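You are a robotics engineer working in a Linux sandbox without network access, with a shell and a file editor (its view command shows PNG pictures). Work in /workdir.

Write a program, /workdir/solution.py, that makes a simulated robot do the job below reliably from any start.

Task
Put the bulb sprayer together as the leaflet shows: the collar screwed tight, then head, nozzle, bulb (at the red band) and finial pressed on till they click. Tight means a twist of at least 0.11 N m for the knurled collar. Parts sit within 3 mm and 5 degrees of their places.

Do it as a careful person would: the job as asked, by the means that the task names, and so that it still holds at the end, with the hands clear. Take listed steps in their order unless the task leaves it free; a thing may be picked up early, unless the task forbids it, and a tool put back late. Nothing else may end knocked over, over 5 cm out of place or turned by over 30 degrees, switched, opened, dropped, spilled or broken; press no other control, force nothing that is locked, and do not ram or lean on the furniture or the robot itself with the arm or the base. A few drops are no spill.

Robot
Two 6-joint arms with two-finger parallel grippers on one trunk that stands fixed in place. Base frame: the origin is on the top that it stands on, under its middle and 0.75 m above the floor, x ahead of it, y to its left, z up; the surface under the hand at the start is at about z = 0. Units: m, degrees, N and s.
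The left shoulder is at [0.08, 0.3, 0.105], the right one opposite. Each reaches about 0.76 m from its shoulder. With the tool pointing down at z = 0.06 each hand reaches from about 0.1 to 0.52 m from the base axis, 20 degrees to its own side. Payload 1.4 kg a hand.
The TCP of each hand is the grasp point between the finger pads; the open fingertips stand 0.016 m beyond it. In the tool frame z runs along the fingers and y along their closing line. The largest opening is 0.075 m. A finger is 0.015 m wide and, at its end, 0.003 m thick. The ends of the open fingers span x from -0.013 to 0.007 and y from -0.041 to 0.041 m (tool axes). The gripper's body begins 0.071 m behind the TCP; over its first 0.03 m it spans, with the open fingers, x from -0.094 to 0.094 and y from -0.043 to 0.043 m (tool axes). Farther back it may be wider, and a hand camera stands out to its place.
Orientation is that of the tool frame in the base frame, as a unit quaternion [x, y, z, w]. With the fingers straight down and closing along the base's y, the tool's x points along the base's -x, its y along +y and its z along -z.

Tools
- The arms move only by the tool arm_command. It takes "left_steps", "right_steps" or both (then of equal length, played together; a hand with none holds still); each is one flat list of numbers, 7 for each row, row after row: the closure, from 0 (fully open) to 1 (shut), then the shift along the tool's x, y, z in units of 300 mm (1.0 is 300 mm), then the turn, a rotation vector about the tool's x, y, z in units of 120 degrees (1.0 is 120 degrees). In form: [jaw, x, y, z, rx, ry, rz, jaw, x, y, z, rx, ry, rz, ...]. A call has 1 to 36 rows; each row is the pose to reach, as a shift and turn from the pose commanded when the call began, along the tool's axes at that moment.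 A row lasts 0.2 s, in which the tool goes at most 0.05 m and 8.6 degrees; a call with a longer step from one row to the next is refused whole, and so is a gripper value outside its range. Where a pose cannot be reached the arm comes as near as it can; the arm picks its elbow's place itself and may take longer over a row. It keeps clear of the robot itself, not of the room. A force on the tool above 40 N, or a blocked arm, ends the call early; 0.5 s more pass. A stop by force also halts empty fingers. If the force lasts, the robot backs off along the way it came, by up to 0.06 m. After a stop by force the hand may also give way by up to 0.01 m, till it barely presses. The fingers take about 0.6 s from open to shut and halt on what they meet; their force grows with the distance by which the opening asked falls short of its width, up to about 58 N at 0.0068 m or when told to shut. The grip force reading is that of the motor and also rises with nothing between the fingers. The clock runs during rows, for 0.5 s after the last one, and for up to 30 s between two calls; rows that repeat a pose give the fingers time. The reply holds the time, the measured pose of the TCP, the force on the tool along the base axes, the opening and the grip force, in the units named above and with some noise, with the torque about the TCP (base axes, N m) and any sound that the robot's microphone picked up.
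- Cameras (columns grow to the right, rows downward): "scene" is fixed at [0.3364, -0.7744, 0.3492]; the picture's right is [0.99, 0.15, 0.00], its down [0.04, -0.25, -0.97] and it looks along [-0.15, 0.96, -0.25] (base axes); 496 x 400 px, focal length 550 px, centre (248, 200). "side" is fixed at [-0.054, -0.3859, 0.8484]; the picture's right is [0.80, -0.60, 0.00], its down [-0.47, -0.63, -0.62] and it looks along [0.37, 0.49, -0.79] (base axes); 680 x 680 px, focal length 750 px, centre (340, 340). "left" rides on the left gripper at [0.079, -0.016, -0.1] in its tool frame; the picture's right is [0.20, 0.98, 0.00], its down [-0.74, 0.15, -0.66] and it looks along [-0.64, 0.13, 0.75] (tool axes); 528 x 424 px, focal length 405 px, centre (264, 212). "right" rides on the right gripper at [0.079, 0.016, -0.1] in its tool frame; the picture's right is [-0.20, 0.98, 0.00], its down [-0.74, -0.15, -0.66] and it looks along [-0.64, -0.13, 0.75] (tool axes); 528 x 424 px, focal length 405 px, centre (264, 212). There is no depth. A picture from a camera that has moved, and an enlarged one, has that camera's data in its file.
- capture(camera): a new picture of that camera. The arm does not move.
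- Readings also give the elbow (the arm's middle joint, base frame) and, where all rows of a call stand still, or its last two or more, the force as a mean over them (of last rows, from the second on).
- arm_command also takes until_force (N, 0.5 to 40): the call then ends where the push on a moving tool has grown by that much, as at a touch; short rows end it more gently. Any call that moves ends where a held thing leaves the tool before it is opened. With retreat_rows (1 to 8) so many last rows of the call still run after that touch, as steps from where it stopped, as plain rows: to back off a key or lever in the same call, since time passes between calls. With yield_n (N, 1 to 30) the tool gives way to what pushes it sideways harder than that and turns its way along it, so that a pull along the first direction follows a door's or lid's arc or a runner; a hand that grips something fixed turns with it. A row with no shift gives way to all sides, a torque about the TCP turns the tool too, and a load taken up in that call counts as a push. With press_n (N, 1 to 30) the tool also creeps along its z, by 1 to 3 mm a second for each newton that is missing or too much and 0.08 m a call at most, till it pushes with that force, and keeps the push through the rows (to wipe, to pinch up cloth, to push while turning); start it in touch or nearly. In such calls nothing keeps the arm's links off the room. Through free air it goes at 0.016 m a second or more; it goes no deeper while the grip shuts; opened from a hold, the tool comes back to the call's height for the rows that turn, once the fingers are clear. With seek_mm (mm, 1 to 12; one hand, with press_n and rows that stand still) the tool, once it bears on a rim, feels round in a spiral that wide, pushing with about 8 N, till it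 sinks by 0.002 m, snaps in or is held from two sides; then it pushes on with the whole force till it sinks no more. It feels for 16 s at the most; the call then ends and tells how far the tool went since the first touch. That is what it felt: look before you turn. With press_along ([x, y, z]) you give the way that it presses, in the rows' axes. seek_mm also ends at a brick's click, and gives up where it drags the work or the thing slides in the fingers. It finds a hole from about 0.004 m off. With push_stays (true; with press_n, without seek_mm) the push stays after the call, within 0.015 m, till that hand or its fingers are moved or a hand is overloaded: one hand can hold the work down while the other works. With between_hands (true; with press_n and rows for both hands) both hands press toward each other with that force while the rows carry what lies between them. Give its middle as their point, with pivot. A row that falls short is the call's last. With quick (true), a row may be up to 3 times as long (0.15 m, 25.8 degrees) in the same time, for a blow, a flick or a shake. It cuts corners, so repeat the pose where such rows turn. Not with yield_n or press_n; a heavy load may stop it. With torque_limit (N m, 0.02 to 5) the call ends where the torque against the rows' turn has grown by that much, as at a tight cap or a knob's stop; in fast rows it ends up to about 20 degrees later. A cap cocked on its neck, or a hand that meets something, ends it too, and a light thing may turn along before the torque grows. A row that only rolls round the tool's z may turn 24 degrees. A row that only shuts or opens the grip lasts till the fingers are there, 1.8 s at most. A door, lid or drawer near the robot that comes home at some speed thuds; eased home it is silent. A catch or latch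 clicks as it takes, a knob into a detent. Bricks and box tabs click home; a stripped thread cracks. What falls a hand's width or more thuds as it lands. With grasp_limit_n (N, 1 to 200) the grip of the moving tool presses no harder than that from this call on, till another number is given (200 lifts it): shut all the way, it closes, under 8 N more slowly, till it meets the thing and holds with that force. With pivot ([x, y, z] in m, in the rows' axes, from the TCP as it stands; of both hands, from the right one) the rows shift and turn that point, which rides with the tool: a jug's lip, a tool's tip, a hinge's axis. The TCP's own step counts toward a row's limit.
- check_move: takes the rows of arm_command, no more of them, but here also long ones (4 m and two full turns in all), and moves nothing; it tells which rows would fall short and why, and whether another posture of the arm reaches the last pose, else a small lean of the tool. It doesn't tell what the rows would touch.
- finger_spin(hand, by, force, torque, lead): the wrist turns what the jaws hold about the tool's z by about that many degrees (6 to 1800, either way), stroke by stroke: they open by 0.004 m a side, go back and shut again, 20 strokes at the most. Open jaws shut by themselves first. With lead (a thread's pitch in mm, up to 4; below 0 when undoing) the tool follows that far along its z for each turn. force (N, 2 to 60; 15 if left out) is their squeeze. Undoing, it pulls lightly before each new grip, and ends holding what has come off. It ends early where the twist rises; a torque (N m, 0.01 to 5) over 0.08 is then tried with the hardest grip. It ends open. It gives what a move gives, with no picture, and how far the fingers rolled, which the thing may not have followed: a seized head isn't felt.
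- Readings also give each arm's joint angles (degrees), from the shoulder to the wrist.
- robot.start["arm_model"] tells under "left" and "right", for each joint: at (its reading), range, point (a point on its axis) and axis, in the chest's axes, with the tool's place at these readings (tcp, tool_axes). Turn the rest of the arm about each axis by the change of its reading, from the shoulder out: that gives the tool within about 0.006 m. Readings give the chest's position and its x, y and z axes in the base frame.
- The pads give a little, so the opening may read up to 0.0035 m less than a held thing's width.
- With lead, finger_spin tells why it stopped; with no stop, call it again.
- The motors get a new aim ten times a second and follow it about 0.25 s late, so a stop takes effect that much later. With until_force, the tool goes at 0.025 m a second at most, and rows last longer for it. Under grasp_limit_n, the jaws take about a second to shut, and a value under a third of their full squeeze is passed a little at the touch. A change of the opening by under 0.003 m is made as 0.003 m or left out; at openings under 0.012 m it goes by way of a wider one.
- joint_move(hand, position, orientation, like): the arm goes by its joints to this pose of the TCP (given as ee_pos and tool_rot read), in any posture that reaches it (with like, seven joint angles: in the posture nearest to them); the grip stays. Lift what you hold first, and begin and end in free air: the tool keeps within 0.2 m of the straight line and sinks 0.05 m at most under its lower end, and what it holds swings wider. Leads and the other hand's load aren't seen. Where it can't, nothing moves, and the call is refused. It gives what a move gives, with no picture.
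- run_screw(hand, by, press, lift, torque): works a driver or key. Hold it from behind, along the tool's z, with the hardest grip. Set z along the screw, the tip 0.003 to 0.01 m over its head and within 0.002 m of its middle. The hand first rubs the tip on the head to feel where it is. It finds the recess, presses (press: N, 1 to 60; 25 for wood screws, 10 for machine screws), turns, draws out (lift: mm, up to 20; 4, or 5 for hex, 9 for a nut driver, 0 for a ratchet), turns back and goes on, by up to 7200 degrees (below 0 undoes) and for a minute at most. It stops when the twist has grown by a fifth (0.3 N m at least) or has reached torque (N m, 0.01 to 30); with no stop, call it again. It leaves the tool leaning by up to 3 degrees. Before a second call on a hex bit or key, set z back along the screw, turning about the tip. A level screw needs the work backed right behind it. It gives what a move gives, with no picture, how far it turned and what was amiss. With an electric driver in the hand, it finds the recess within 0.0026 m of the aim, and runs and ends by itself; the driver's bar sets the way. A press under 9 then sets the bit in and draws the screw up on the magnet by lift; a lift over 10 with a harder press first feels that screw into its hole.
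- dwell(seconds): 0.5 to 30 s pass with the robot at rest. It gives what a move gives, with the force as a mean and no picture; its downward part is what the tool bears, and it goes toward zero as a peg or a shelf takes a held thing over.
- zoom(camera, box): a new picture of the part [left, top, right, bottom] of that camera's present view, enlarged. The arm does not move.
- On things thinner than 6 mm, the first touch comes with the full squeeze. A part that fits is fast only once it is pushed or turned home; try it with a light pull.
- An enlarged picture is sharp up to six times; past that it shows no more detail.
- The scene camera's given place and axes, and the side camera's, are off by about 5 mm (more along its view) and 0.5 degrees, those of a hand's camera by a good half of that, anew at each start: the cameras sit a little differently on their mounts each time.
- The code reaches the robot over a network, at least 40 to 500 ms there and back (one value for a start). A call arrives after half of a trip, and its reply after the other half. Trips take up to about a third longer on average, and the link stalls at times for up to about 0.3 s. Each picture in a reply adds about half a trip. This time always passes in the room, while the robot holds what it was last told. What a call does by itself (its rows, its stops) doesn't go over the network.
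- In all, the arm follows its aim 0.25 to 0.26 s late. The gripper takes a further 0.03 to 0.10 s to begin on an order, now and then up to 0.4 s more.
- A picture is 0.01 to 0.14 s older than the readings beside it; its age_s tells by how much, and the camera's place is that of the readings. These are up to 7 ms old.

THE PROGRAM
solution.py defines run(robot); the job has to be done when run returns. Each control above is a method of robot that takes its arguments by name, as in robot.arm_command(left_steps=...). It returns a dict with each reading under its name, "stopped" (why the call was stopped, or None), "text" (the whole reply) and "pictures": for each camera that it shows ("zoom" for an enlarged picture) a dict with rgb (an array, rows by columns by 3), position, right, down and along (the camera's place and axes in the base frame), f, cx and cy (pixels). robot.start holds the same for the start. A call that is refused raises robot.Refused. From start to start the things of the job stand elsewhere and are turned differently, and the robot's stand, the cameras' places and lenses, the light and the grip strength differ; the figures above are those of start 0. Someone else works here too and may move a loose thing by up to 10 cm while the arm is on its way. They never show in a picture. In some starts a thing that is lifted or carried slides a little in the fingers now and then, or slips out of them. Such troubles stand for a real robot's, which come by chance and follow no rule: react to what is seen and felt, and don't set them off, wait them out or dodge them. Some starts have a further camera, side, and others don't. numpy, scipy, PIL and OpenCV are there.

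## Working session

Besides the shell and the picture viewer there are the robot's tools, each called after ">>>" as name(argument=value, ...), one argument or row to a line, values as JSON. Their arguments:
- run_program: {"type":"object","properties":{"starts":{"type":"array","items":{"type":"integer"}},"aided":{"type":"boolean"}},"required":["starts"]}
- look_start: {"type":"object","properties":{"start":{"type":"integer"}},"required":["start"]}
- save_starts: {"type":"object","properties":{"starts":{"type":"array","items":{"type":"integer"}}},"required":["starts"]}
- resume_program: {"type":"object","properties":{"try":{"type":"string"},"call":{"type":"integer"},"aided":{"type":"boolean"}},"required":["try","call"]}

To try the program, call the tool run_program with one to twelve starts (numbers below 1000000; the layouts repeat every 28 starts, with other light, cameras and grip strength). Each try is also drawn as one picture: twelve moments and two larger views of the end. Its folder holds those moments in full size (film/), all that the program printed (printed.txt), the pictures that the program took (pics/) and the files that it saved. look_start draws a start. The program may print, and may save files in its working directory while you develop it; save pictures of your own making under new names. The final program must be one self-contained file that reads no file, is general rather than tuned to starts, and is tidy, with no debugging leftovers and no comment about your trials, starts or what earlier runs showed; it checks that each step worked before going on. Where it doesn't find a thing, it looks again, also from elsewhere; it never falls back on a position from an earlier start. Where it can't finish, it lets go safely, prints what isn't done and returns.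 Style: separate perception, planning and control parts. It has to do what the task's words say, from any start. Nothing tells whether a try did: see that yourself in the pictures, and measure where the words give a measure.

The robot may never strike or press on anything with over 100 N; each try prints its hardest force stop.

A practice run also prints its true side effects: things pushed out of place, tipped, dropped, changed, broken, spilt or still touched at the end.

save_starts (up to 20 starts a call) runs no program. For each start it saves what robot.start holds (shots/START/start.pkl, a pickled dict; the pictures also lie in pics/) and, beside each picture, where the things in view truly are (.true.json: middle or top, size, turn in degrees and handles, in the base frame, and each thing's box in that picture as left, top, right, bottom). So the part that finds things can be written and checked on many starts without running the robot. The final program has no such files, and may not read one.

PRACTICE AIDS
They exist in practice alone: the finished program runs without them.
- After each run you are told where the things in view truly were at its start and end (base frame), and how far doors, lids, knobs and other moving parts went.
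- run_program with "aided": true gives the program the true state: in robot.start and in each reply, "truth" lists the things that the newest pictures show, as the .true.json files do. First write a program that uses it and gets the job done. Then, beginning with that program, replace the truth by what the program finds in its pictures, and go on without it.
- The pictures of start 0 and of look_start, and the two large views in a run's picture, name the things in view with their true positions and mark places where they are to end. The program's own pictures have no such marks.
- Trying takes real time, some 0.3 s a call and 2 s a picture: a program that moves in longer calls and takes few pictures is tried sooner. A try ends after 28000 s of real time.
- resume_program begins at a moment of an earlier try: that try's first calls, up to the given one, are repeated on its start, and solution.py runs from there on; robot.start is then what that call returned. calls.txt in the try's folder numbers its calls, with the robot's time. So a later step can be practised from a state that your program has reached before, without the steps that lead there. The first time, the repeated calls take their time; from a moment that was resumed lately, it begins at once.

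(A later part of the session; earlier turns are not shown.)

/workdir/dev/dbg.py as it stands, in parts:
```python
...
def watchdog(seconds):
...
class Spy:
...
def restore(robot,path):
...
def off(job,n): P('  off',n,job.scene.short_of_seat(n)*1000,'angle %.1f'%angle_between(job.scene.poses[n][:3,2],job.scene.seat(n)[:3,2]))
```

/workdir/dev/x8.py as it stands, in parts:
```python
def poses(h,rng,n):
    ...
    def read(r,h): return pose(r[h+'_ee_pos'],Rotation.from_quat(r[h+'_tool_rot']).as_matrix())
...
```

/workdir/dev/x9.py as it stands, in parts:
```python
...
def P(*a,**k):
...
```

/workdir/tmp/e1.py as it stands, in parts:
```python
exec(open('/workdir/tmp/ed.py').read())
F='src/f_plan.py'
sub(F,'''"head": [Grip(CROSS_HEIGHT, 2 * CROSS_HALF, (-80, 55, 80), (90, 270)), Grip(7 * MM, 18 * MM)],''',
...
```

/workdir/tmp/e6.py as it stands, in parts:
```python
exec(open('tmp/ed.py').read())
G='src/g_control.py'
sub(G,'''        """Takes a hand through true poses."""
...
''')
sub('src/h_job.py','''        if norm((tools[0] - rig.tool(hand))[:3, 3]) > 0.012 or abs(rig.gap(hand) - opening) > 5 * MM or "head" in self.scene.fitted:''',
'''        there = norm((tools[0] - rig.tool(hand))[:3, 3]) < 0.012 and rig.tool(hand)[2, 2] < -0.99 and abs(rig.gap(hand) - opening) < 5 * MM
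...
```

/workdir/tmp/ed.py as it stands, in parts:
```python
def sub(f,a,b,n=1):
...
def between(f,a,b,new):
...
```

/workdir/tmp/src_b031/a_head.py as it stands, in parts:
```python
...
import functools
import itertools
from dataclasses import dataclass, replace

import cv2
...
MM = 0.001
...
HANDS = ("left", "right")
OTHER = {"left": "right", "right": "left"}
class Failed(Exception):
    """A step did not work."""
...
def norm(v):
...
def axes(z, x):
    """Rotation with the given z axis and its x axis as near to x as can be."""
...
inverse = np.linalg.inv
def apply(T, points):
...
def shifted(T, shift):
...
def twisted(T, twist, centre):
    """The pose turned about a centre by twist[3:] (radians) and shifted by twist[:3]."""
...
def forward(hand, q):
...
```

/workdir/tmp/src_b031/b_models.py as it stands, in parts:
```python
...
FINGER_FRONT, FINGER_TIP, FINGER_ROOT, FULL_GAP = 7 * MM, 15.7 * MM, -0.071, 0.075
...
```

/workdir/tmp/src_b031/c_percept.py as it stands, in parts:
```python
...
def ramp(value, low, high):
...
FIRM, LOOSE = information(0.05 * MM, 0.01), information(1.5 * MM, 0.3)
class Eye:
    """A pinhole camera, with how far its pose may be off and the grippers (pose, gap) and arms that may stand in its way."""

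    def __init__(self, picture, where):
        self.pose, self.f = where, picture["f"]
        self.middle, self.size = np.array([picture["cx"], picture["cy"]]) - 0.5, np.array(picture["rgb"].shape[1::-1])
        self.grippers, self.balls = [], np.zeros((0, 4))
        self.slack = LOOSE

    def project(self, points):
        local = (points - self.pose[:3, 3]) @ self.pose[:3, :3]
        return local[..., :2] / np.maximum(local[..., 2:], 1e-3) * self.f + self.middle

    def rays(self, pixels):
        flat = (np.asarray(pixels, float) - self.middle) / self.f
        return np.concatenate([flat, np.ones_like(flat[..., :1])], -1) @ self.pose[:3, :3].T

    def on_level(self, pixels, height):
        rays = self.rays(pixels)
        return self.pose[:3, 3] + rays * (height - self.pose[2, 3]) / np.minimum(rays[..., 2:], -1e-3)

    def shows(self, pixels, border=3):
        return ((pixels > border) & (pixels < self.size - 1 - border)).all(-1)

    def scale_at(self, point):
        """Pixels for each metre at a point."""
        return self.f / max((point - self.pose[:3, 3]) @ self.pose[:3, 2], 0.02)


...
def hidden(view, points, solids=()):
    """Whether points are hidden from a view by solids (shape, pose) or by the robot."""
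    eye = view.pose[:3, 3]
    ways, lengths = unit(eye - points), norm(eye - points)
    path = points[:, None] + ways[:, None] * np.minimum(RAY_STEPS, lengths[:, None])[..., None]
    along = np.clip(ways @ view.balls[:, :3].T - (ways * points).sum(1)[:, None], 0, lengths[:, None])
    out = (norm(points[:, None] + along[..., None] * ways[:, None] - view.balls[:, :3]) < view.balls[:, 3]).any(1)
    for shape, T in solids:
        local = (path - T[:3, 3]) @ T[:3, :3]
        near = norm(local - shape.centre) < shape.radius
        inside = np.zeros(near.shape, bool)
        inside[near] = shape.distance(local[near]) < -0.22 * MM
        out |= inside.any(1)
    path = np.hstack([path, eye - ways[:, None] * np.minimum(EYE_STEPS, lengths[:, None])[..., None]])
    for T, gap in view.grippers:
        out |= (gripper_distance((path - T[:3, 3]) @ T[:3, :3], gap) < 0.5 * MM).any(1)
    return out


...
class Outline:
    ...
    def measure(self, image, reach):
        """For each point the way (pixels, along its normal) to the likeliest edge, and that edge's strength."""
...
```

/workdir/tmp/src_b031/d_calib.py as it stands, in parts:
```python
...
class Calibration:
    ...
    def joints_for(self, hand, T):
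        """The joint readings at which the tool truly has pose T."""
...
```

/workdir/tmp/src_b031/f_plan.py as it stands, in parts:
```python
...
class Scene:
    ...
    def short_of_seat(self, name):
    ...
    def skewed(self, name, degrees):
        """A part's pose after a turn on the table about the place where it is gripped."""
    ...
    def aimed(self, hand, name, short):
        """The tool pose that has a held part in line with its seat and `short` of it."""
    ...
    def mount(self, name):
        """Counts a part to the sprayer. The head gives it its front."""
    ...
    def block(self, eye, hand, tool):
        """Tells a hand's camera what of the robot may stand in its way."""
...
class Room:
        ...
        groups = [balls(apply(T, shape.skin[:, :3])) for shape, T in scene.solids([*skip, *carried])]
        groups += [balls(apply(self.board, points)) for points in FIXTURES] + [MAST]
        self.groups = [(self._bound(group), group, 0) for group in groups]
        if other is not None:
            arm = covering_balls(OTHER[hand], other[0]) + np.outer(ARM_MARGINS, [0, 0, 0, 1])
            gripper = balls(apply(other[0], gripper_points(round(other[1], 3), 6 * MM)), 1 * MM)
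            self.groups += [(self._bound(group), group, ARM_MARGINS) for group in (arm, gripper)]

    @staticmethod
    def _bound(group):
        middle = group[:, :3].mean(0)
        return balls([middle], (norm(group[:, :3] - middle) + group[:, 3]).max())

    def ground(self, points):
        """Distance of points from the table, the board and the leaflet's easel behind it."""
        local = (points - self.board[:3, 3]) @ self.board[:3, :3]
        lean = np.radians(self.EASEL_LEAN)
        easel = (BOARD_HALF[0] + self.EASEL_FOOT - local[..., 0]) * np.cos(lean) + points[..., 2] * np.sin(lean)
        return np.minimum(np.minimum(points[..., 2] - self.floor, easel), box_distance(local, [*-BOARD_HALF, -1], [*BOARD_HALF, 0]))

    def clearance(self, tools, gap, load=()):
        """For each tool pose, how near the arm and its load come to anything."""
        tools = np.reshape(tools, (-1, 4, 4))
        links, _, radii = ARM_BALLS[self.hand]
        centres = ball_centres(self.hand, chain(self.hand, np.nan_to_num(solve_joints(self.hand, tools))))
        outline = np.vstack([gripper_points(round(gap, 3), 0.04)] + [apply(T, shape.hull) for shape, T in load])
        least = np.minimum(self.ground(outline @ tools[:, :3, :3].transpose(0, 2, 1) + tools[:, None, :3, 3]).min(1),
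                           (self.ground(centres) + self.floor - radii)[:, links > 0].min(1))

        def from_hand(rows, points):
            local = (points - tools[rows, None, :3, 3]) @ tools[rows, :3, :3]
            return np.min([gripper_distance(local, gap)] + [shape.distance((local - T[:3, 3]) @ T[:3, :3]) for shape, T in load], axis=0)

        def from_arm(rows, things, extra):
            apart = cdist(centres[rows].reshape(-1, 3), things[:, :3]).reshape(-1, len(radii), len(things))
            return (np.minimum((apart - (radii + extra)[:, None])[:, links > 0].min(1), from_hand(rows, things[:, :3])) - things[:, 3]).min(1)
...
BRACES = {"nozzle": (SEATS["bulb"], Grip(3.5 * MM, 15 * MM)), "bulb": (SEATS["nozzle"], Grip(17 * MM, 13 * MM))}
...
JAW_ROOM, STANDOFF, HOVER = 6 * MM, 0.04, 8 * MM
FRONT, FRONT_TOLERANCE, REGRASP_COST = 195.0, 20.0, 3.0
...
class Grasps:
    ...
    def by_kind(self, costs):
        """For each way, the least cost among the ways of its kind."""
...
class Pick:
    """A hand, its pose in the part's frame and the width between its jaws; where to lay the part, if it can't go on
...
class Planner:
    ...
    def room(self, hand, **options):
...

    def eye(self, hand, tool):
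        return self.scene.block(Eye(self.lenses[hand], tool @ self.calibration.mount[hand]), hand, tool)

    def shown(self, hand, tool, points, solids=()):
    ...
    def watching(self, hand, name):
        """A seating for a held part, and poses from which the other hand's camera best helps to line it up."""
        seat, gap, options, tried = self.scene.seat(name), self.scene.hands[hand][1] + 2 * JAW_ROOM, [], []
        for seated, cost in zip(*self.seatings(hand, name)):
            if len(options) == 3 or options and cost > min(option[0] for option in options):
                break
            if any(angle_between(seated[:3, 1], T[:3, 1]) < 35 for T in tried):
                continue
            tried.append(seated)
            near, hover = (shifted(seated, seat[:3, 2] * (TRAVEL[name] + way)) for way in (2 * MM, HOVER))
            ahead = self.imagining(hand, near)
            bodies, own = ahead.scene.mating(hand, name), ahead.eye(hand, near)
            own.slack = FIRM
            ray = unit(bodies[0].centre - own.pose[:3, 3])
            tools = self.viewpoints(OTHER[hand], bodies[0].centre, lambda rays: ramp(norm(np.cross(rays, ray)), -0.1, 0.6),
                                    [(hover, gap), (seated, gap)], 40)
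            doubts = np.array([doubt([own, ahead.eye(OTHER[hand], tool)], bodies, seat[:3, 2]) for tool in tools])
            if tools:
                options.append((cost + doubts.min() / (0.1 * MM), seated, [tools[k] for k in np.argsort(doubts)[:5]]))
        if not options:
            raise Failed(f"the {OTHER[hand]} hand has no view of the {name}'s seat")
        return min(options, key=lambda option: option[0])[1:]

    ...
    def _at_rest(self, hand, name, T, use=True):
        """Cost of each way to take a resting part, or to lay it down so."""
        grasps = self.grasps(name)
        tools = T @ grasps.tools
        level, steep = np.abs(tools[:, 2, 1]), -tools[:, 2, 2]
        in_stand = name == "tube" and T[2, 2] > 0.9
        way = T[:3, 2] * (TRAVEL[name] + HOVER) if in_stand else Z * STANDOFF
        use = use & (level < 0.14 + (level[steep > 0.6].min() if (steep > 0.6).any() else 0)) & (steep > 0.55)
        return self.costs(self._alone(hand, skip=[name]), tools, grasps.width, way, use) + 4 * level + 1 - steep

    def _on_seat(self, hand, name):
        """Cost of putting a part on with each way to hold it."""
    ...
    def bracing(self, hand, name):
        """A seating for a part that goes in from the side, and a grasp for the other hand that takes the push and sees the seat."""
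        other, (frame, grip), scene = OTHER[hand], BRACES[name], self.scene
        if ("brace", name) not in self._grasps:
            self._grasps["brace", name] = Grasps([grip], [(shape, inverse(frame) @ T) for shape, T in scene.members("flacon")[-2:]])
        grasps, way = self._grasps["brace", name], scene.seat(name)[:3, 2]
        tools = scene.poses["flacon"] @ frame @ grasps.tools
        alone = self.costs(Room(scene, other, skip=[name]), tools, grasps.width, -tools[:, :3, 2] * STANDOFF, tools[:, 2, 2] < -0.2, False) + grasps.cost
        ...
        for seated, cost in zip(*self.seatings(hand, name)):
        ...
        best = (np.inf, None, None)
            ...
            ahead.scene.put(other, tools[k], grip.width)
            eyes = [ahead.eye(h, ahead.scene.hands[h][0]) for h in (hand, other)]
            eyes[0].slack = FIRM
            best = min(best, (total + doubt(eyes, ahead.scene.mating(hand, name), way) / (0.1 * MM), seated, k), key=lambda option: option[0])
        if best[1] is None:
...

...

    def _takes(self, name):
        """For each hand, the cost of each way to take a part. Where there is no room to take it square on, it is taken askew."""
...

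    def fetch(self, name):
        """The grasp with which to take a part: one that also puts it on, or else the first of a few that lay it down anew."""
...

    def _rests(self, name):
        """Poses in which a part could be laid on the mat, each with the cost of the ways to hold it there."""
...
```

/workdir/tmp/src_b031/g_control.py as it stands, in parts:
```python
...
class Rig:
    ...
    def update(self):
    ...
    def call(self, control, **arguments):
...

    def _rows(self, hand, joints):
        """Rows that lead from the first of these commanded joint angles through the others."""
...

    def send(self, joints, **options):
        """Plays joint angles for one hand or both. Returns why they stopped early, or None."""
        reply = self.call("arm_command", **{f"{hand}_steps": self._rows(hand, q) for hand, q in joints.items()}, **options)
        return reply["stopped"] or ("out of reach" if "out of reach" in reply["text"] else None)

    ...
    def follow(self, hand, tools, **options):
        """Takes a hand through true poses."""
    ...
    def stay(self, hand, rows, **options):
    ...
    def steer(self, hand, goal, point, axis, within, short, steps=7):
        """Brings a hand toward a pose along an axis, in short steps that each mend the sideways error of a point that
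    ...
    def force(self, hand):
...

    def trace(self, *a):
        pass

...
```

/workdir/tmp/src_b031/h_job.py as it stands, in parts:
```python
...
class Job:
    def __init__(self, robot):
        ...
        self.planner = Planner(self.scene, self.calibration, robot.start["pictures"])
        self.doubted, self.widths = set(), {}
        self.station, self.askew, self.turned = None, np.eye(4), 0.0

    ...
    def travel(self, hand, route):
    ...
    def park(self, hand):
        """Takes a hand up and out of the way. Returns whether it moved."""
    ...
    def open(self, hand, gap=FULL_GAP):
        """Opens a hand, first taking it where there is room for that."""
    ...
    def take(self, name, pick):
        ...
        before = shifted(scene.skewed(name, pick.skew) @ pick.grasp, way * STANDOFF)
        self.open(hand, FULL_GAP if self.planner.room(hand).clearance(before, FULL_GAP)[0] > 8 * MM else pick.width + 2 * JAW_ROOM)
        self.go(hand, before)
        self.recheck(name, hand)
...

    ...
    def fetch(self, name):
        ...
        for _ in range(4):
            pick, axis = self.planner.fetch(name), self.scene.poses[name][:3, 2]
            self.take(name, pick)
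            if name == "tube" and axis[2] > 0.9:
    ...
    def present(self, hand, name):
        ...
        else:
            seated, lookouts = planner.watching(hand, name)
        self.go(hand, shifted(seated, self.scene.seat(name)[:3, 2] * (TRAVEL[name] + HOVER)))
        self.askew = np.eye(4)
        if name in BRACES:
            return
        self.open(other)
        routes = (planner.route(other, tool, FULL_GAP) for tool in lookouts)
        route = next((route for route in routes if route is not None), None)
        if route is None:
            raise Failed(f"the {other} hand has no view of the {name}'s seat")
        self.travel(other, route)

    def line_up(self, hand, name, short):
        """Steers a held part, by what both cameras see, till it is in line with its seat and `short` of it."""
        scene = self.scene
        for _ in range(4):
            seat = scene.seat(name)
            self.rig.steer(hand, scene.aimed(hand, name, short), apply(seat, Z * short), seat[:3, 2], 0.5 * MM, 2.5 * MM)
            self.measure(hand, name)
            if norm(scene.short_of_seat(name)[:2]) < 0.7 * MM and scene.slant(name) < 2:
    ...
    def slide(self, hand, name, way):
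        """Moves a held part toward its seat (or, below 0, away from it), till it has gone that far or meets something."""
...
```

```bash
cd /workdir; cat > tmp/e2.py <<'E'
exec(open('/workdir/tmp/ed.py').read())
F='src/f_plan.py'
sub(F,"use = use & (level < 0.14 + (level[steep > 0.6].min() if (steep > 0.6).any() else 0)) & (steep > 0.55)",
      "use = use & (level < max(0.3, 0.14 + level[steep > 0.6].min(initial=1))) & (steep > 0.55)")
# picks
between(F,"    def _takes(self, name):","    def _rests(self, name):",'''    def picks(self, name):
        """Grasps with which to take a part, the best first and each unlike those before it. A grasp either puts the part on too,
        or is the first of a few that lay it down anew. Where there is no room to take it square on, it is taken askew."""
        grasps, rests = self.grasps(name), []
        ahead = {hand: self._on_seat(hand, name) + grasps.cost for hand in HANDS}
        lays, regrasps = dict.fromkeys(HANDS, np.full(len(grasps.kind), -1)), 0
        for skew in (0, 20, -20, 35, -35, 50, -50):
            takes = {hand: self._at_rest(hand, name, self.scene.skewed(name, skew)) for hand in HANDS}
            while min(costs.min() for costs in takes.values()) < np.inf:
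                hand = min(HANDS, key=lambda h: (takes[h] + ahead[h]).min())
                k = np.argmin(takes[hand] + ahead[hand])
                cost = takes[hand][k] + ahead[hand][k]
                if regrasps < 3 and cost > REGRASP_COST * (regrasps + 2):
                    rests, regrasps = rests or self._rests(name), regrasps + 1
                    onward = np.array([min((costs[h] + ahead[h]).min() for h in HANDS) for _, costs in rests]) + REGRASP_COST
                    for h in HANDS:
                        table = np.array([grasps.by_kind(costs[h]) for _, costs in rests]) + onward[:, None] + grasps.cost
                        lays[h], ahead[h] = np.where(table.min(0) < ahead[h], table.argmin(0), lays[h]), np.minimum(table.min(0), ahead[h])
                    continue
                if cost == np.inf:
                    break
                pick = Pick(hand, grasps.tools[k], grasps.width[k], skew=skew)
                if lays[hand][k] >= 0:
                    rest, costs = rests[lays[hand][k]]
                    laid = np.argmin(np.where(grasps.kind == grasps.kind[k], costs[hand], np.inf))
                    pick.lay = rest @ grasps.tools[laid] @ inverse(pick.grasp)
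                yield pick
                takes[hand][norm(grasps.tools[:, :3, :3].reshape(-1, 9) - pick.grasp[:3, :3].ravel()) < 0.15] = np.inf

''')
sub(F,'''    def eye(self, hand, tool):
        return self.scene.block(Eye(self.lenses[hand], tool @ self.calibration.mount[hand]), hand, tool)
''','''    def eye(self, hand, tool, **traits):
        eye = Eye(self.lenses[hand], tool @ self.calibration.mount[hand])
        vars(eye).update(traits)
        return self.scene.block(eye, hand, tool)
''')
sub(F,'''ahead.eye(hand, near)
            own.slack = FIRM
''','''ahead.eye(hand, near, slack=FIRM)
''')
sub(F,"ahead.eye(OTHER[hand], tool)], bodies","ahead.eye(OTHER[hand], tool, berth=3 * MM)], bodies")
sub(F,"seated, [tools[k] for k in np.argsort(doubts)[:5]]))","seated, [tools[k] for k in np.argsort(doubts)[:12]]))")
sub(F,'''            eyes = [ahead.eye(h, ahead.scene.hands[h][0]) for h in (hand, other)]
            eyes[0].slack = FIRM
''','''            eyes = [ahead.eye(hand, ahead.scene.hands[hand][0], slack=FIRM), ahead.eye(other, tools[k])]
''')
C='src/c_percept.py'
sub(C,'''"""A pinhole camera, with how far its pose may be off and the grippers (pose, gap) and arms that may stand in its way."""''',
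 '''"""A pinhole camera, with how far its pose may be off, the grippers (pose, gap) and arms that may stand in its way,
    and the berth that a ray has to give a gripper."""''')
sub(C,"        self.slack = LOOSE\n","        self.slack, self.berth = LOOSE, 0.5 * MM\n")
sub(C,"@ T[:3, :3], gap) < 0.5 * MM).any(1)","@ T[:3, :3], gap) < view.berth).any(1)")
G='src/g_control.py'
between(G,"    def _rows(self, hand, joints):","    def send(",'''    @staticmethod
    def _rows(hand, joints, closure):
        """Rows that lead from the first of these commanded joint angles through the others."""
        tools = forward(hand, joints)
        steps = inverse(tools[0]) @ tools[1:]
        turns = np.degrees(Rotation.from_matrix(steps[:, :3, :3]).as_rotvec())
        return np.column_stack([np.full(len(steps), closure), steps[:, :3, 3] / 0.3, turns / 120]).ravel().tolist()

    def admits(self, hand, tools, gap):
        """Whether the robot's own guard lets a hand go through some poses. Nothing moves."""
        joints = np.array([self.calibration.joints_for(hand, T) for T in (self.tool(hand), *tools)])
        joints = np.vstack([np.linspace(joints[0], joints[1], 6), joints[2:]])
        try:
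            text = self.robot.check_move(**{f"{hand}_steps": self._rows(hand, joints, 1 - gap / FULL_GAP)})["text"]
        except self.robot.Refused:
            return True
        short = re.search(r"fall short: row ([\\d, ]+)", text)
        return not short or int(short[1].split(",")[-1]) < len(joints) - len(tools)

''')
sub(G,'''        reply = self.call("arm_command", **{f"{hand}_steps": self._rows(hand, q) for hand, q in joints.items()}, **options)
''','''        for hand, q in joints.items():
            for step in np.diff(q, axis=0):
                self.ways[hand] = np.clip(self.ways[hand] + step / 0.15, -1, 1)
        reply = self.call("arm_command", **{f"{hand}_steps": self._rows(hand, q, self.closure[hand]) for hand, q in joints.items()}, **options)
''')
sub(G,'''    def trace(self, *a):''','''    def seek(self, hand, way):
        """Bears lightly along a way and feels round till what the hand holds sinks in."""
        self.stay(hand, 2, press_n=8, seek_mm=3, press_along=(way @ self.tool(hand)[:3, :3]).tolist())

    def trace(self, *a):''')
H='src/h_job.py'
sub(H,'''            pick, axis = self.planner.fetch(name), self.scene.poses[name][:3, 2]
''','''            pick, axis = self.choose(name), self.scene.poses[name][:3, 2]
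''')
sub(H,'''    def fetch(self, name):''','''    def choose(self, name):
        """The best grasp on a part that the robot's own guard allows."""
        for pick in itertools.islice(self.planner.picks(name), 120):
            self.park(OTHER[pick.hand])
            tool = self.scene.skewed(name, pick.skew) @ pick.grasp
            if self.rig.admits(pick.hand, shifted(np.array([tool] * 3), np.outer([STANDOFF, STANDOFF / 2, -2 * MM], Z)), pick.width + 2 * JAW_ROOM):
                return pick
        raise Failed(f"no way to take the {name}")

    def fetch(self, name):''')
sub(H,'''        self.open(hand, FULL_GAP if self.planner.room(hand).clearance(before, FULL_GAP)[0] > 8 * MM else pick.width + 2 * JAW_ROOM)
''','''        roomy = self.planner.room(hand).clearance(before, FULL_GAP)[0] > 8 * MM and rig.admits(hand, [before], FULL_GAP)
        self.open(hand, FULL_GAP if roomy else pick.width + 2 * JAW_ROOM)
''')
sub(H,"            seated, lookouts = planner.watching(hand, name)\n","            seated, self.lookouts = planner.watching(hand, name)\n")
between(H,"        self.askew = np.eye(4)\n        if name in BRACES:","    def line_up(",'''        self.askew = np.eye(4)
        if name not in BRACES and not self.watch(other):
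            raise Failed(f"the {other} hand has no view of the {name}'s seat")

    def watch(self, hand):
        """Takes a hand to the best lookout that is left and unlike those it has had. Returns whether there was one."""
        self.open(hand)
        while self.lookouts:
            tool = self.lookouts.pop(0)
            route = self.planner.route(hand, tool, FULL_GAP)
            if route is not None:
                self.travel(hand, route)
                self.lookouts, self.askew = [T for T in self.lookouts if norm((T - tool)[:3, 3]) > 0.05], np.eye(4)
                return True
        return False

''')
sub(H,"        self.doubted, self.widths = set(), {}\n","        self.doubted, self.widths, self.lookouts = set(), {}, []\n")
sub('src/a_head.py',"import itertools\n","import itertools\nimport re\n")
E
python3 tmp/e2.py; head -30 src/a_head.py
cat > dev/x10.py <<'E'
def run(robot):
    watchdog(500)
    robot=Spy(robot); job=restore(robot,'/workdir/runs/031_start44/ck_mishap195.pkl'); sc,rig,pl=job.scene,job.rig,job.planner
    hand,name='left','collar'; t0=time.time()
    try:
        job.measure(hand,name); off(job,name)
        for k,d in enumerate([None,(1.2,0),(0,1.2),(-1.2,0),(0,-1.2),(0.8,0.8)]):
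            if d:
                job.slide(hand,name,sc.short_of_seat(name)[2]-15*MM); job.measure(hand,name)
                seat=sc.seat(name); D=np.r_[d,0]*MM
                rig.steer(hand,shifted(sc.aimed(hand,name,13*MM),D),apply(seat,Z*13*MM)+D,Z,0.4*MM,2.5*MM)
                job.slide(hand,name,13*MM); job.measure(hand,name); P('TRY',d); off(job,name)
            if sc.short_of_seat(name)[2]>7*MM:
                z=rig.tool(hand)[:3,3]; rig.seek(hand,-Z); P('SEEK moved',(rig.tool(hand)[:3,3]-z)*1000,rig.reply['stopped'],[l for l in rig.reply['text'].split('\n') if not l.startswith(('left_','right_','chest'))]); job.measure(hand,name); off(job,name)
            if time.time()-t0>150: break
    except Exception: P(traceback.format_exc())
E
dev/mk.sh dev/dbg.py dev/x9.py dev/x10.py
```

```text
"""Puts the bulb sprayer together: ring, dip tube, collar, head, nozzle, bulb, finial.

Sections: geometry and kinematics, models of the parts, perception, planning, control, the job.
Lengths are in metres and angles in degrees unless a name or comment says otherwise.
A pose is a 4 x 4 matrix in the base frame.
"""
import copy
import functools
import itertools
import re
from dataclasses import dataclass, replace

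import cv2
import numpy as np
from scipy.linalg import block_diag
from scipy.spatial.distance import cdist
from scipy.spatial.transform import Rotation

cv2.setNumThreads(1)

MM = 0.001
X, Y, Z = np.eye(3)
HANDS = ("left", "right")
OTHER = {"left": "right", "right": "left"}


class Failed(Exception):
    """A step did not work."""


2434 solution.py
```

>>> resume_program(
  try="031_start44",
  call=195,
)

```text
start 44: the program ran to its end; ended at 397 s after 50 calls; force stops 0; side effects: at collar is still touched; picture: runs/033_start44/film.png
truly, at the start (base frame, m): cut glass flacon middle [0.308, 0.085, 0.048], turned 61.0 degrees; fluted neck ring middle [0.265, 0.339, 0.011], turned 143.0 degrees; dip tube middle [0.358, 0.27, 0.052], turned -90.0 degrees; knurled collar middle [0.407, 0.171, 0.017], turned 7.0 degrees; spray head middle [0.169, -0.094, 0.008], turned 10.0 degrees; spray nozzle middle [0.268, -0.161, 0.023], turned 166.0 degrees; netted bulb middle [0.378, -0.134, 0.029], turned 92.0 degrees; enamel finial middle [0.184, 0.229, 0.009], turned 126.0 degrees; sprayer kit board middle [0.313, 0.05, 0.036], turned -90.0 degrees; sprayer leaflet middle [0.586, -0.008, 0.133], turned -103.0 degrees
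truly, at the end (base frame, m): cut glass flacon middle [0.229, 0.021, 0.048], turned 61.0 degrees; fluted neck ring middle [0.229, 0.021, 0.07], turned 2.0 degrees; dip tube middle [0.23, 0.021, 0.067], turned -131.0 degrees; knurled collar middle [0.23, 0.022, 0.095], turned -43.0 degrees; spray head middle [0.169, -0.094, 0.008], turned 10.0 degrees; spray nozzle middle [0.268, -0.161, 0.023], turned 169.0 degrees; netted bulb middle [0.378, -0.134, 0.029], turned 89.0 degrees; enamel finial middle [0.182, 0.233, 0.008], turned 117.0 degrees; sprayer kit board middle [0.313, 0.05, 0.036], turned -90.0 degrees; sprayer leaflet middle [0.586, -0.008, 0.133], turned -103.0 degrees
```

```bash
cd /workdir; cut -c1-520 runs/033_start44/log.txt
```

```text
  pair197 x3 collar d[-0.2 -0.1 -0.3] a0.3 s0.74 c0.99; flacon d[-0.1  0.  -0.2] a0.1 s0.78 c0.94; view [ 4.9  3.5 -5.3]
  off collar [-0.2 -0.2 11.2] angle 0.2
   #198 312s arm_command {'press_n': 8, 'seek_mm': 3} l F[-2.5  4.2 -1.2] T[-0.04, -0.04, 0.01] gap27.1 STOP the left tool went since the first touch: [0.0007, -0.001, -0.0068] | stopped in row 2 (left hand): it sank and bears again, or is held from two sides; the commanded pose is now the measured one
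SEEK moved [ 1.1 -0.7 -7.4] stopped in row 2 (left hand): it sank and bears again, or is held from two sides; the commanded pose is now the measured one ['time_s: 312.1', "left joints allow a turn about the tool's z of: [10.0, -230.0]", 'the left tool went since the first touch: [0.0007, -0.001, -0.0068]', 'stopped in row 2 (left hand): it sank and bears again, or is held from two sides; the commanded pose is now the measured one']
  pair200 x3 collar d[-0.  -0.1  0.1] a0.3 s0.77 c0.98; flacon d[ 0.7 -1.  -0.2] a0.2 s0.65 c0.94; view [ 0.4  0.5 -0.5]
  off collar [-0.   0.5  4.1] angle 0.3
   #201 314s arm_command {'until_force': 8} l F[-0.5  0.  -1.6] T[-0.05, -0.03, 0.01] gap27.1  
  pair203 x4 collar d[0.1 0.  0.2] a0.3 s0.69 c0.99; flacon d[-0.3 -0.4  1.1] a0.0 s0.53 c0.91; view [ 0.2 -0.4  1.1]
  steer 1.2/0.6 0.8/0.7 1.3/-0.2 1.0/-1.0 0.9/-0.1 0.9/0.6 0.4/0.2
   #211 323s arm_command {'until_force': 8} l F[-2.2  3.4 -0.8] T[0.03, 0.03, 0.0] gap27.1 STOP stopped in row 3 (left hand): the force on the tool changed by as much as was asked; the c
  pair213 x3 collar d[0.1 0.1 0.2] a0.4 s0.74 c0.99; flacon d[-0.7  1.6 -0.1] a0.1 s0.76 c0.90; view [-0.5 -0.5 -0.4]
TRY (1.2, 0)
  off collar [ 0.9 -0.  10.3] angle 0.3
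   #214 341s arm_command {'press_n': 8, 'seek_mm': 3} l F[-0.1 -1.7 13.8] T[0.06, 0.18, 0.05] gap27.1  the left tool went since the first touch: [0.0004, -0.0001, 0.0001]
SEEK moved [ 0.2 -0.2 -1.1] None ['time_s: 341.3', "left joints allow a turn about the tool's z of: [10.0, -230.0]", 'the left tool went since the first touch: [0.0004, -0.0001, 0.0001]']
  pair216 x4 collar d[0.1 0.1 0.1] a0.1 s0.75 c1.00; flacon d[ 0.7 -0.1 -0.8] a0.1 s0.69 c0.91; view [-0.2  0.1 -0.7]
  off collar [ 0.9 -0.1 10.2] angle 0.8
   #217 344s arm_command {'until_force': 8} l F[ 0.5 -2.8  5.8] T[0.05, 0.03, -0.08] gap27.1  
  pair219 x4 collar d[-0.  -0.  -0.1] a0.2 s0.75 c0.99; flacon d[-0.1 -0.4  1. ] a0.1 s0.61 c0.91; view [-0.2 -0.3  1. ]
  steer 1.4/2.3 0.7/0.7 1.4/-0.1 0.8/-0.2 0.5/0.2 0.4/0.5
   #226 351s arm_command {'until_force': 8} l F[-1.9  3.8 -0.8] T[-0.03, -0.01, -0.03] gap27.1 STOP stopped in row 3 (left hand): the force on the tool changed by as much as was asked; the c
  pair228 x4 collar d[0.  0.  0.1] a0.1 s0.74 c0.99; flacon d[-0.7  1.  -0.1] a0.0 s0.61 c0.95; view [-0.5  0.1 -0. ]
TRY (0, 1.2)
  off collar [ 0.9 -0.2 10.6] angle 0.2
   #229 369s arm_command {'press_n': 8, 'seek_mm': 3} l F[-1.4  0.1 12.3] T[0.0, 0.15, 0.08] gap27.1  the left tool went since the first touch: [0.0003, 0.0, 0.0001]
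SEEK moved [ 1.1  0.8 -1.5] None ['time_s: 369.4', "left joints allow a turn about the tool's z of: [10.0, -230.0]", 'the left tool went since the first touch: [0.0003, 0.0, 0.0001]']
  pair231 x4 collar d[ 0.  0. -0.] a0.2 s0.76 c0.98; flacon d[ 2.   0.6 -0.6] a0.1 s0.54 c0.92; view [ 0.9  0.6 -1.1]
  off collar [ 0.3 -0.1  9.7] angle 0.9
   #232 372s arm_command {'until_force': 8} l F[-0.9  1.   2.7] T[0.09, 0.02, -0.02] gap27.1  
  pair234 x3 collar d[0. 0. 0.] a0.1 s0.77 c0.99; flacon d[-0.7 -0.3  0.5] a0.0 s0.64 c0.91; view [ 0.4 -0.3  0.8]
  steer 1.0/2.4 1.1/2.7 1.4/-0.7 1.0/-0.3 0.4/0.0
   #240 378s arm_command {'until_force': 8} l F[-1.4  4.7 -1.7] T[0.01, -0.02, -0.01] gap27.1 STOP stopped in row 3 (left hand): the force on the tool changed by as much as was asked; the c
  pair242 x3 collar d[0.  0.  0.1] a0.0 s0.78 c0.99; flacon d[-2.6 -0.4 -0.2] a0.2 s0.93 c0.95; view [-0.9 -0.1  0.6]
TRY (-1.2, 0)
  off collar [ 0.9  0.4 10.8] angle 0.4
   #243 397s arm_command {'press_n': 8, 'seek_mm': 3} l F[-3.3  1.5 11.8] T[-0.15, 0.05, 0.05] gap27.1  the left tool went since the first touch: [0.0004, -0.0001, -0.0001]
SEEK moved [ 1.5  0.5 -1.5] None ['time_s: 396.9', "left joints allow a turn about the tool's z of: [10.0, -230.0]", 'the left tool went since the first touch: [0.0004, -0.0001, -0.0001]']
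  pair245 x4 collar d[-0.1 -0.1 -0.2] a0.2 s0.75 c0.98; flacon d[ 1.8  0.5 -0.9] a0.2 s0.68 c0.93; view [ 0.7  0.5 -1.1]
  off collar [ 0.7 -0.  10. ] angle 1.1
```

```bash
cd /workdir; cat > tmp/e3.py <<'E'
exec(open('/workdir/tmp/ed.py').read())
G='src/g_control.py'
between(G,"    def seek(self, hand, way):","    def trace(",'''    def wobble(self, hand, way, point):
        """Bears lightly along a way while it tips a held part round and round its mouth, so that it rolls in off the rim."""
        phases, start = np.radians(np.arange(1, 29) * 30), self.tool(hand)
        sizes = np.radians(5.5) * np.minimum(ramp(phases, 0, 2), ramp(phases, phases[-1], phases[-1] - 2))
        tips = np.column_stack([np.cos(phases), np.sin(phases)]) @ axes(way, start[:3, 1])[:, :2].T * sizes[:, None]
        self.follow(hand, [twisted(start, np.r_[way * 3.5 * MM, tip], point) for tip in tips])

''')
E
python3 tmp/e3.py; grep -n "def axes" -A6 src/a_head.py
cat > dev/x10.py <<'E'
def run(robot):
    watchdog(400)
    robot=Spy(robot); job=restore(robot,'/workdir/runs/031_start44/ck_mishap195.pkl'); sc,rig,pl=job.scene,job.rig,job.planner
    hand,name='left','collar'; t0=time.time()
    try:
        job.measure(hand,name); off(job,name)
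        for k,d in enumerate([(1.2,0),(0,1.2),(-1.2,0),(0,-1.2),(0.8,0.8),(1.5,0),(0,1.5),(1,1)]):
            job.slide(hand,name,sc.short_of_seat(name)[2]-15*MM)
            seat=sc.seat(name); D=np.r_[d,0]*MM
            rig.steer(hand,shifted(sc.aimed(hand,name,13*MM),D),apply(seat,Z*13*MM)+D,Z,0.8*MM,2.5*MM,2)
            job.slide(hand,name,13*MM); job.measure(hand,name); P('TRY',d); off(job,name)
            if sc.short_of_seat(name)[2]>7*MM:
                z=rig.tool(hand)[:3,3]; rig.wobble(hand,-Z,sc.poses[name][:3,3]); P('WOBBLE moved',(rig.tool(hand)[:3,3]-z)*1000,rig.reply['stopped'],rig.force(hand))
                job.slide(hand,name,sc.short_of_seat(name)[2]+0.5*MM); job.measure(hand,name); off(job,name)
            if time.time()-t0>130: break
    except Exception: P(traceback.format_exc())
E
dev/mk.sh dev/dbg.py dev/x9.py dev/x10.py
```

```text
67:def axes(z, x):
68-    """Rotation with the given z axis and its x axis as near to x as can be."""
69-    z = unit(z)
70-    x = unit(x - z * np.dot(x, z))
71-    return np.column_stack([x, np.cross(z, x), z])
72-
73-
2437 solution.py
```

>>> resume_program(
  try="031_start44",
  call=195,
)

```text
start 44: the program ran to its end; ended at 374 s after 50 calls; force stops 0; side effects: at collar is still touched; picture: runs/034_start44/film.png
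truly, at the start (base frame, m): cut glass flacon middle [0.308, 0.085, 0.048], turned 61.0 degrees; fluted neck ring middle [0.265, 0.339, 0.011], turned 143.0 degrees; dip tube middle [0.358, 0.27, 0.052], turned -90.0 degrees; knurled collar middle [0.407, 0.171, 0.017], turned 7.0 degrees; spray head middle [0.169, -0.094, 0.008], turned 10.0 degrees; spray nozzle middle [0.268, -0.161, 0.023], turned 166.0 degrees; netted bulb middle [0.378, -0.134, 0.029], turned 92.0 degrees; enamel finial middle [0.184, 0.229, 0.009], turned 126.0 degrees; sprayer kit board middle [0.313, 0.05, 0.036], turned -90.0 degrees; sprayer leaflet middle [0.586, -0.008, 0.133], turned -103.0 degrees
truly, at the end (base frame, m): cut glass flacon middle [0.231, 0.02, 0.048], turned 60.0 degrees; fluted neck ring middle [0.232, 0.019, 0.07], turned -3.0 degrees; dip tube middle [0.231, 0.019, 0.068], turned -125.0 degrees; knurled collar middle [0.232, 0.023, 0.095], turned -42.0 degrees; spray head middle [0.169, -0.094, 0.008], turned 10.0 degrees; spray nozzle middle [0.268, -0.161, 0.023], turned 167.0 degrees; netted bulb middle [0.378, -0.134, 0.029], turned 91.0 degrees; sprayer kit board middle [0.313, 0.05, 0.036], turned -90.0 degrees; sprayer leaflet middle [0.586, -0.008, 0.133], turned -103.0 degrees
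```

```bash
cd /workdir; cut -c1-160 runs/034_start44/log.txt
```

```text
  pair197 x3 collar d[-0.3 -0.1 -0.4] a0.4 s0.74 c0.99; flacon d[-0.2  0.  -0.3] a0.1 s0.78 c0.94; view [ 4.5  3.1 -5. ]
  off collar [-0.3 -0.2 11.2] angle 0.3
   #198 310s arm_command {'until_force': 8} l F[-1.3  3.7 -1.8] T[-0.01, -0.01, -0.05] gap27.1  
  steer 1.5/0.6 0.7/0.6
   #201 313s arm_command {'until_force': 8} l F[-2.6  4.  -0.5] T[0.04, -0.02, -0.01] gap27.1 STOP stopped in row 3 (left hand): the force on the tool changed b
  pair203 x3 collar d[0.1 0.1 0.2] a0.2 s0.75 c0.99; flacon d[-0.5  0.3  0.5] a0.2 s0.75 c0.92; view [ 0.   0.  -0.1]
TRY (1.2, 0)
  off collar [ 0.7  0.5 10.8] angle 0.3
WOBBLE moved [ 1.7  0.1 -0.9] None [-3.   4.6  4.6]
   #205 321s arm_command {'until_force': 8} l F[-2.6  5.2 -1.5] T[-0.06, -0.05, 0.05] gap27.1 STOP stopped in row 2 (left hand): the force on the tool changed b
  pair207 x4 collar d[0.1 0.1 0.2] a0.2 s0.71 c0.98; flacon d[ 0.9  0.2 -1.2] a0.2 s0.55 c0.93; view [ 0.7  0.2 -0.1]
  off collar [ 2.   0.6 11.7] angle 0.4
   #208 323s arm_command {'until_force': 8} l F[-1.9  3.8 -1.8] T[-0.01, -0.08, -0.01] gap27.1  
  steer 1.4/1.7 0.2/-1.1
   #211 326s arm_command {'until_force': 8} l F[-2.5  3.9 -2. ] T[0.0, -0.07, 0.02] gap27.1 STOP stopped in row 3 (left hand): the force on the tool changed by 
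  pair213 x3 collar d[ 0. -0.  0.] a0.1 s0.75 c0.99; flacon d[-0.6  1.   0.1] a0.2 s0.67 c0.89; view [0.1 0.5 0.1]
TRY (0, 1.2)
  off collar [ 1.5  0.7 11.7] angle 0.1
WOBBLE moved [-0.1 -0.5 -0.4] None [-2.2  4.5  1.3]
   #215 335s arm_command {'until_force': 8} l F[-3.   3.  -0.6] T[-0.03, -0.06, 0.0] gap27.1 STOP stopped in row 2 (left hand): the force on the tool changed by
  pair217 x4 collar d[0. 0. 0.] a0.1 s0.73 c0.99; flacon d[ 0.5 -0.2 -0. ] a0.2 s0.56 c0.89; view [ 0.1 -0.2  0.1]
  off collar [ 1.5  0.9 11.7] angle 0.2
   #218 337s arm_command {'until_force': 8} l F[-2.   1.9 -1.9] T[0.0, -0.05, -0.04] gap27.1  
  steer 0.5/1.0
   #220 339s arm_command {'until_force': 8} l F[-3.1  3.8 -1.9] T[0.04, -0.02, 0.06] gap27.1 STOP stopped in row 3 (left hand): the force on the tool changed by
  pair222 x4 collar d[-0. -0. -0.] a0.1 s0.74 c0.98; flacon d[-1.1  0.7  0.7] a0.1 s0.42 c0.89; view [-0.1 -0.2 -0.3]
TRY (-1.2, 0)
  off collar [ 1.   0.3 11.8] angle 0.1
WOBBLE moved [ 0.9  0.1 -1.4] None [-3.2  4.2  2.5]
   #224 348s arm_command {'until_force': 8} l F[-2.   4.5 -2.2] T[-0.04, -0.06, -0.02] gap27.1 STOP stopped in row 2 (left hand): the force on the tool changed 
  pair226 x4 collar d[0.  0.  0.1] a0.1 s0.73 c0.98; flacon d[ 0.3 -0.5 -0.8] a0.2 s0.55 c0.92; view [-0.6  0.1  0.1]
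  off collar [ 1.6  0.9 11.7] angle 0.4
   #227 350s arm_command {'until_force': 8} l F[-2.5  3.  -1.9] T[0.01, -0.06, 0.01] gap27.1  
  steer 0.7/1.2
   #229 352s arm_command {'until_force': 8} l F[-0.4  1.   0.2] T[0.02, 0.0, -0.02] gap27.1 STOP stopped in row 3 (left hand): the force on the tool changed by 
  pair231 x4 collar d[-0. -0. -0.] a0.1 s0.72 c0.98; flacon d[-0.9 -0.2  0.6] a0.2 s0.51 c0.91; view [-0.1 -0.1  0.2]
TRY (0, -1.2)
  off collar [ 1.2  0.7 11.9] angle 0.6
WOBBLE moved [ 1.4  0.2 -1.4] None [-2.9  4.   4.7]
   #233 361s arm_command {'until_force': 8} l F[-1.5  2.2 -0.4] T[0.01, -0.05, 0.01] gap27.1 STOP stopped in row 2 (left hand): the force on the tool changed by
  pair235 x4 collar d[0.1 0.  0.1] a0.1 s0.74 c0.98; flacon d[ 1.7  0.7 -0.5] a0.0 s0.58 c0.90; view [0.7 0.4 0.1]
  off collar [ 1.6  0.9 11.7] angle 0.7
   #236 363s arm_command {'until_force': 8} l F[-2.2  3.2 -1.2] T[-0.01, -0.03, 0.02] gap27.1  
  steer 1.3/0.9 0.7/1.0
   #239 366s arm_command {'until_force': 8} l F[-0.8  2.5 -0.6] T[0.04, 0.0, -0.03] gap27.1 STOP stopped in row 3 (left hand): the force on the tool changed by 
  pair241 x3 collar d[-0. -0. -0.] a0.1 s0.74 c0.99; flacon d[-0.7 -0.2  0.5] a0.2 s0.60 c0.89; view [-0.6 -0.8 -0.1]
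TRY (0.8, 0.8)
  off collar [ 1.3  0.6 11.7] angle 0.2
WOBBLE moved [ 1.7  0.2 -1.2] None [-3.5  4.   4.5]
   #243 374s arm_command {'until_force': 8} l F[-2.3  4.3 -2.4] T[-0.03, -0.08, 0.04] gap27.1 STOP stopped in row 2 (left hand): the force on the tool changed b
  pair245 x4 collar d[0.1 0.  0.1] a0.1 s0.73 c0.99; flacon d[ 1.2  0.4 -0.7] a0.2 s0.59 c0.90; view [ 0.3  0.4 -0.1]
  off collar [ 1.7  0.9 11.8] angle 0.3
```

```bash
cd /workdir; python3 -c "
import cv2,numpy as np
L=[cv2.imread('runs/034_start44/pair%d.jpg'%k) for k in (197,245)]+[cv2.imread('runs/031_start44/pair%d.jpg'%k) for k in (148,151)]
L=[cv2.resize(i,None,fx=0.85,fy=0.85) for i in L]
cv2.imwrite('tmp/a.png',np.vstack([np.hstack(L[i:i+2]) for i in (0,2)]))"; ls runs/034_start44/film runs/034_start44/pics | tail -20
```

```text
260_zoom.json
260_zoom.png
261_zoom.json
261_zoom.png
265_zoom.json
265_zoom.png
266_zoom.json
266_zoom.png
269_zoom.json
269_zoom.png
270_zoom.json
270_zoom.png
276_zoom.json
276_zoom.png
277_zoom.json
277_zoom.png
280_zoom.json
280_zoom.png
281_zoom.json
281_zoom.png
```

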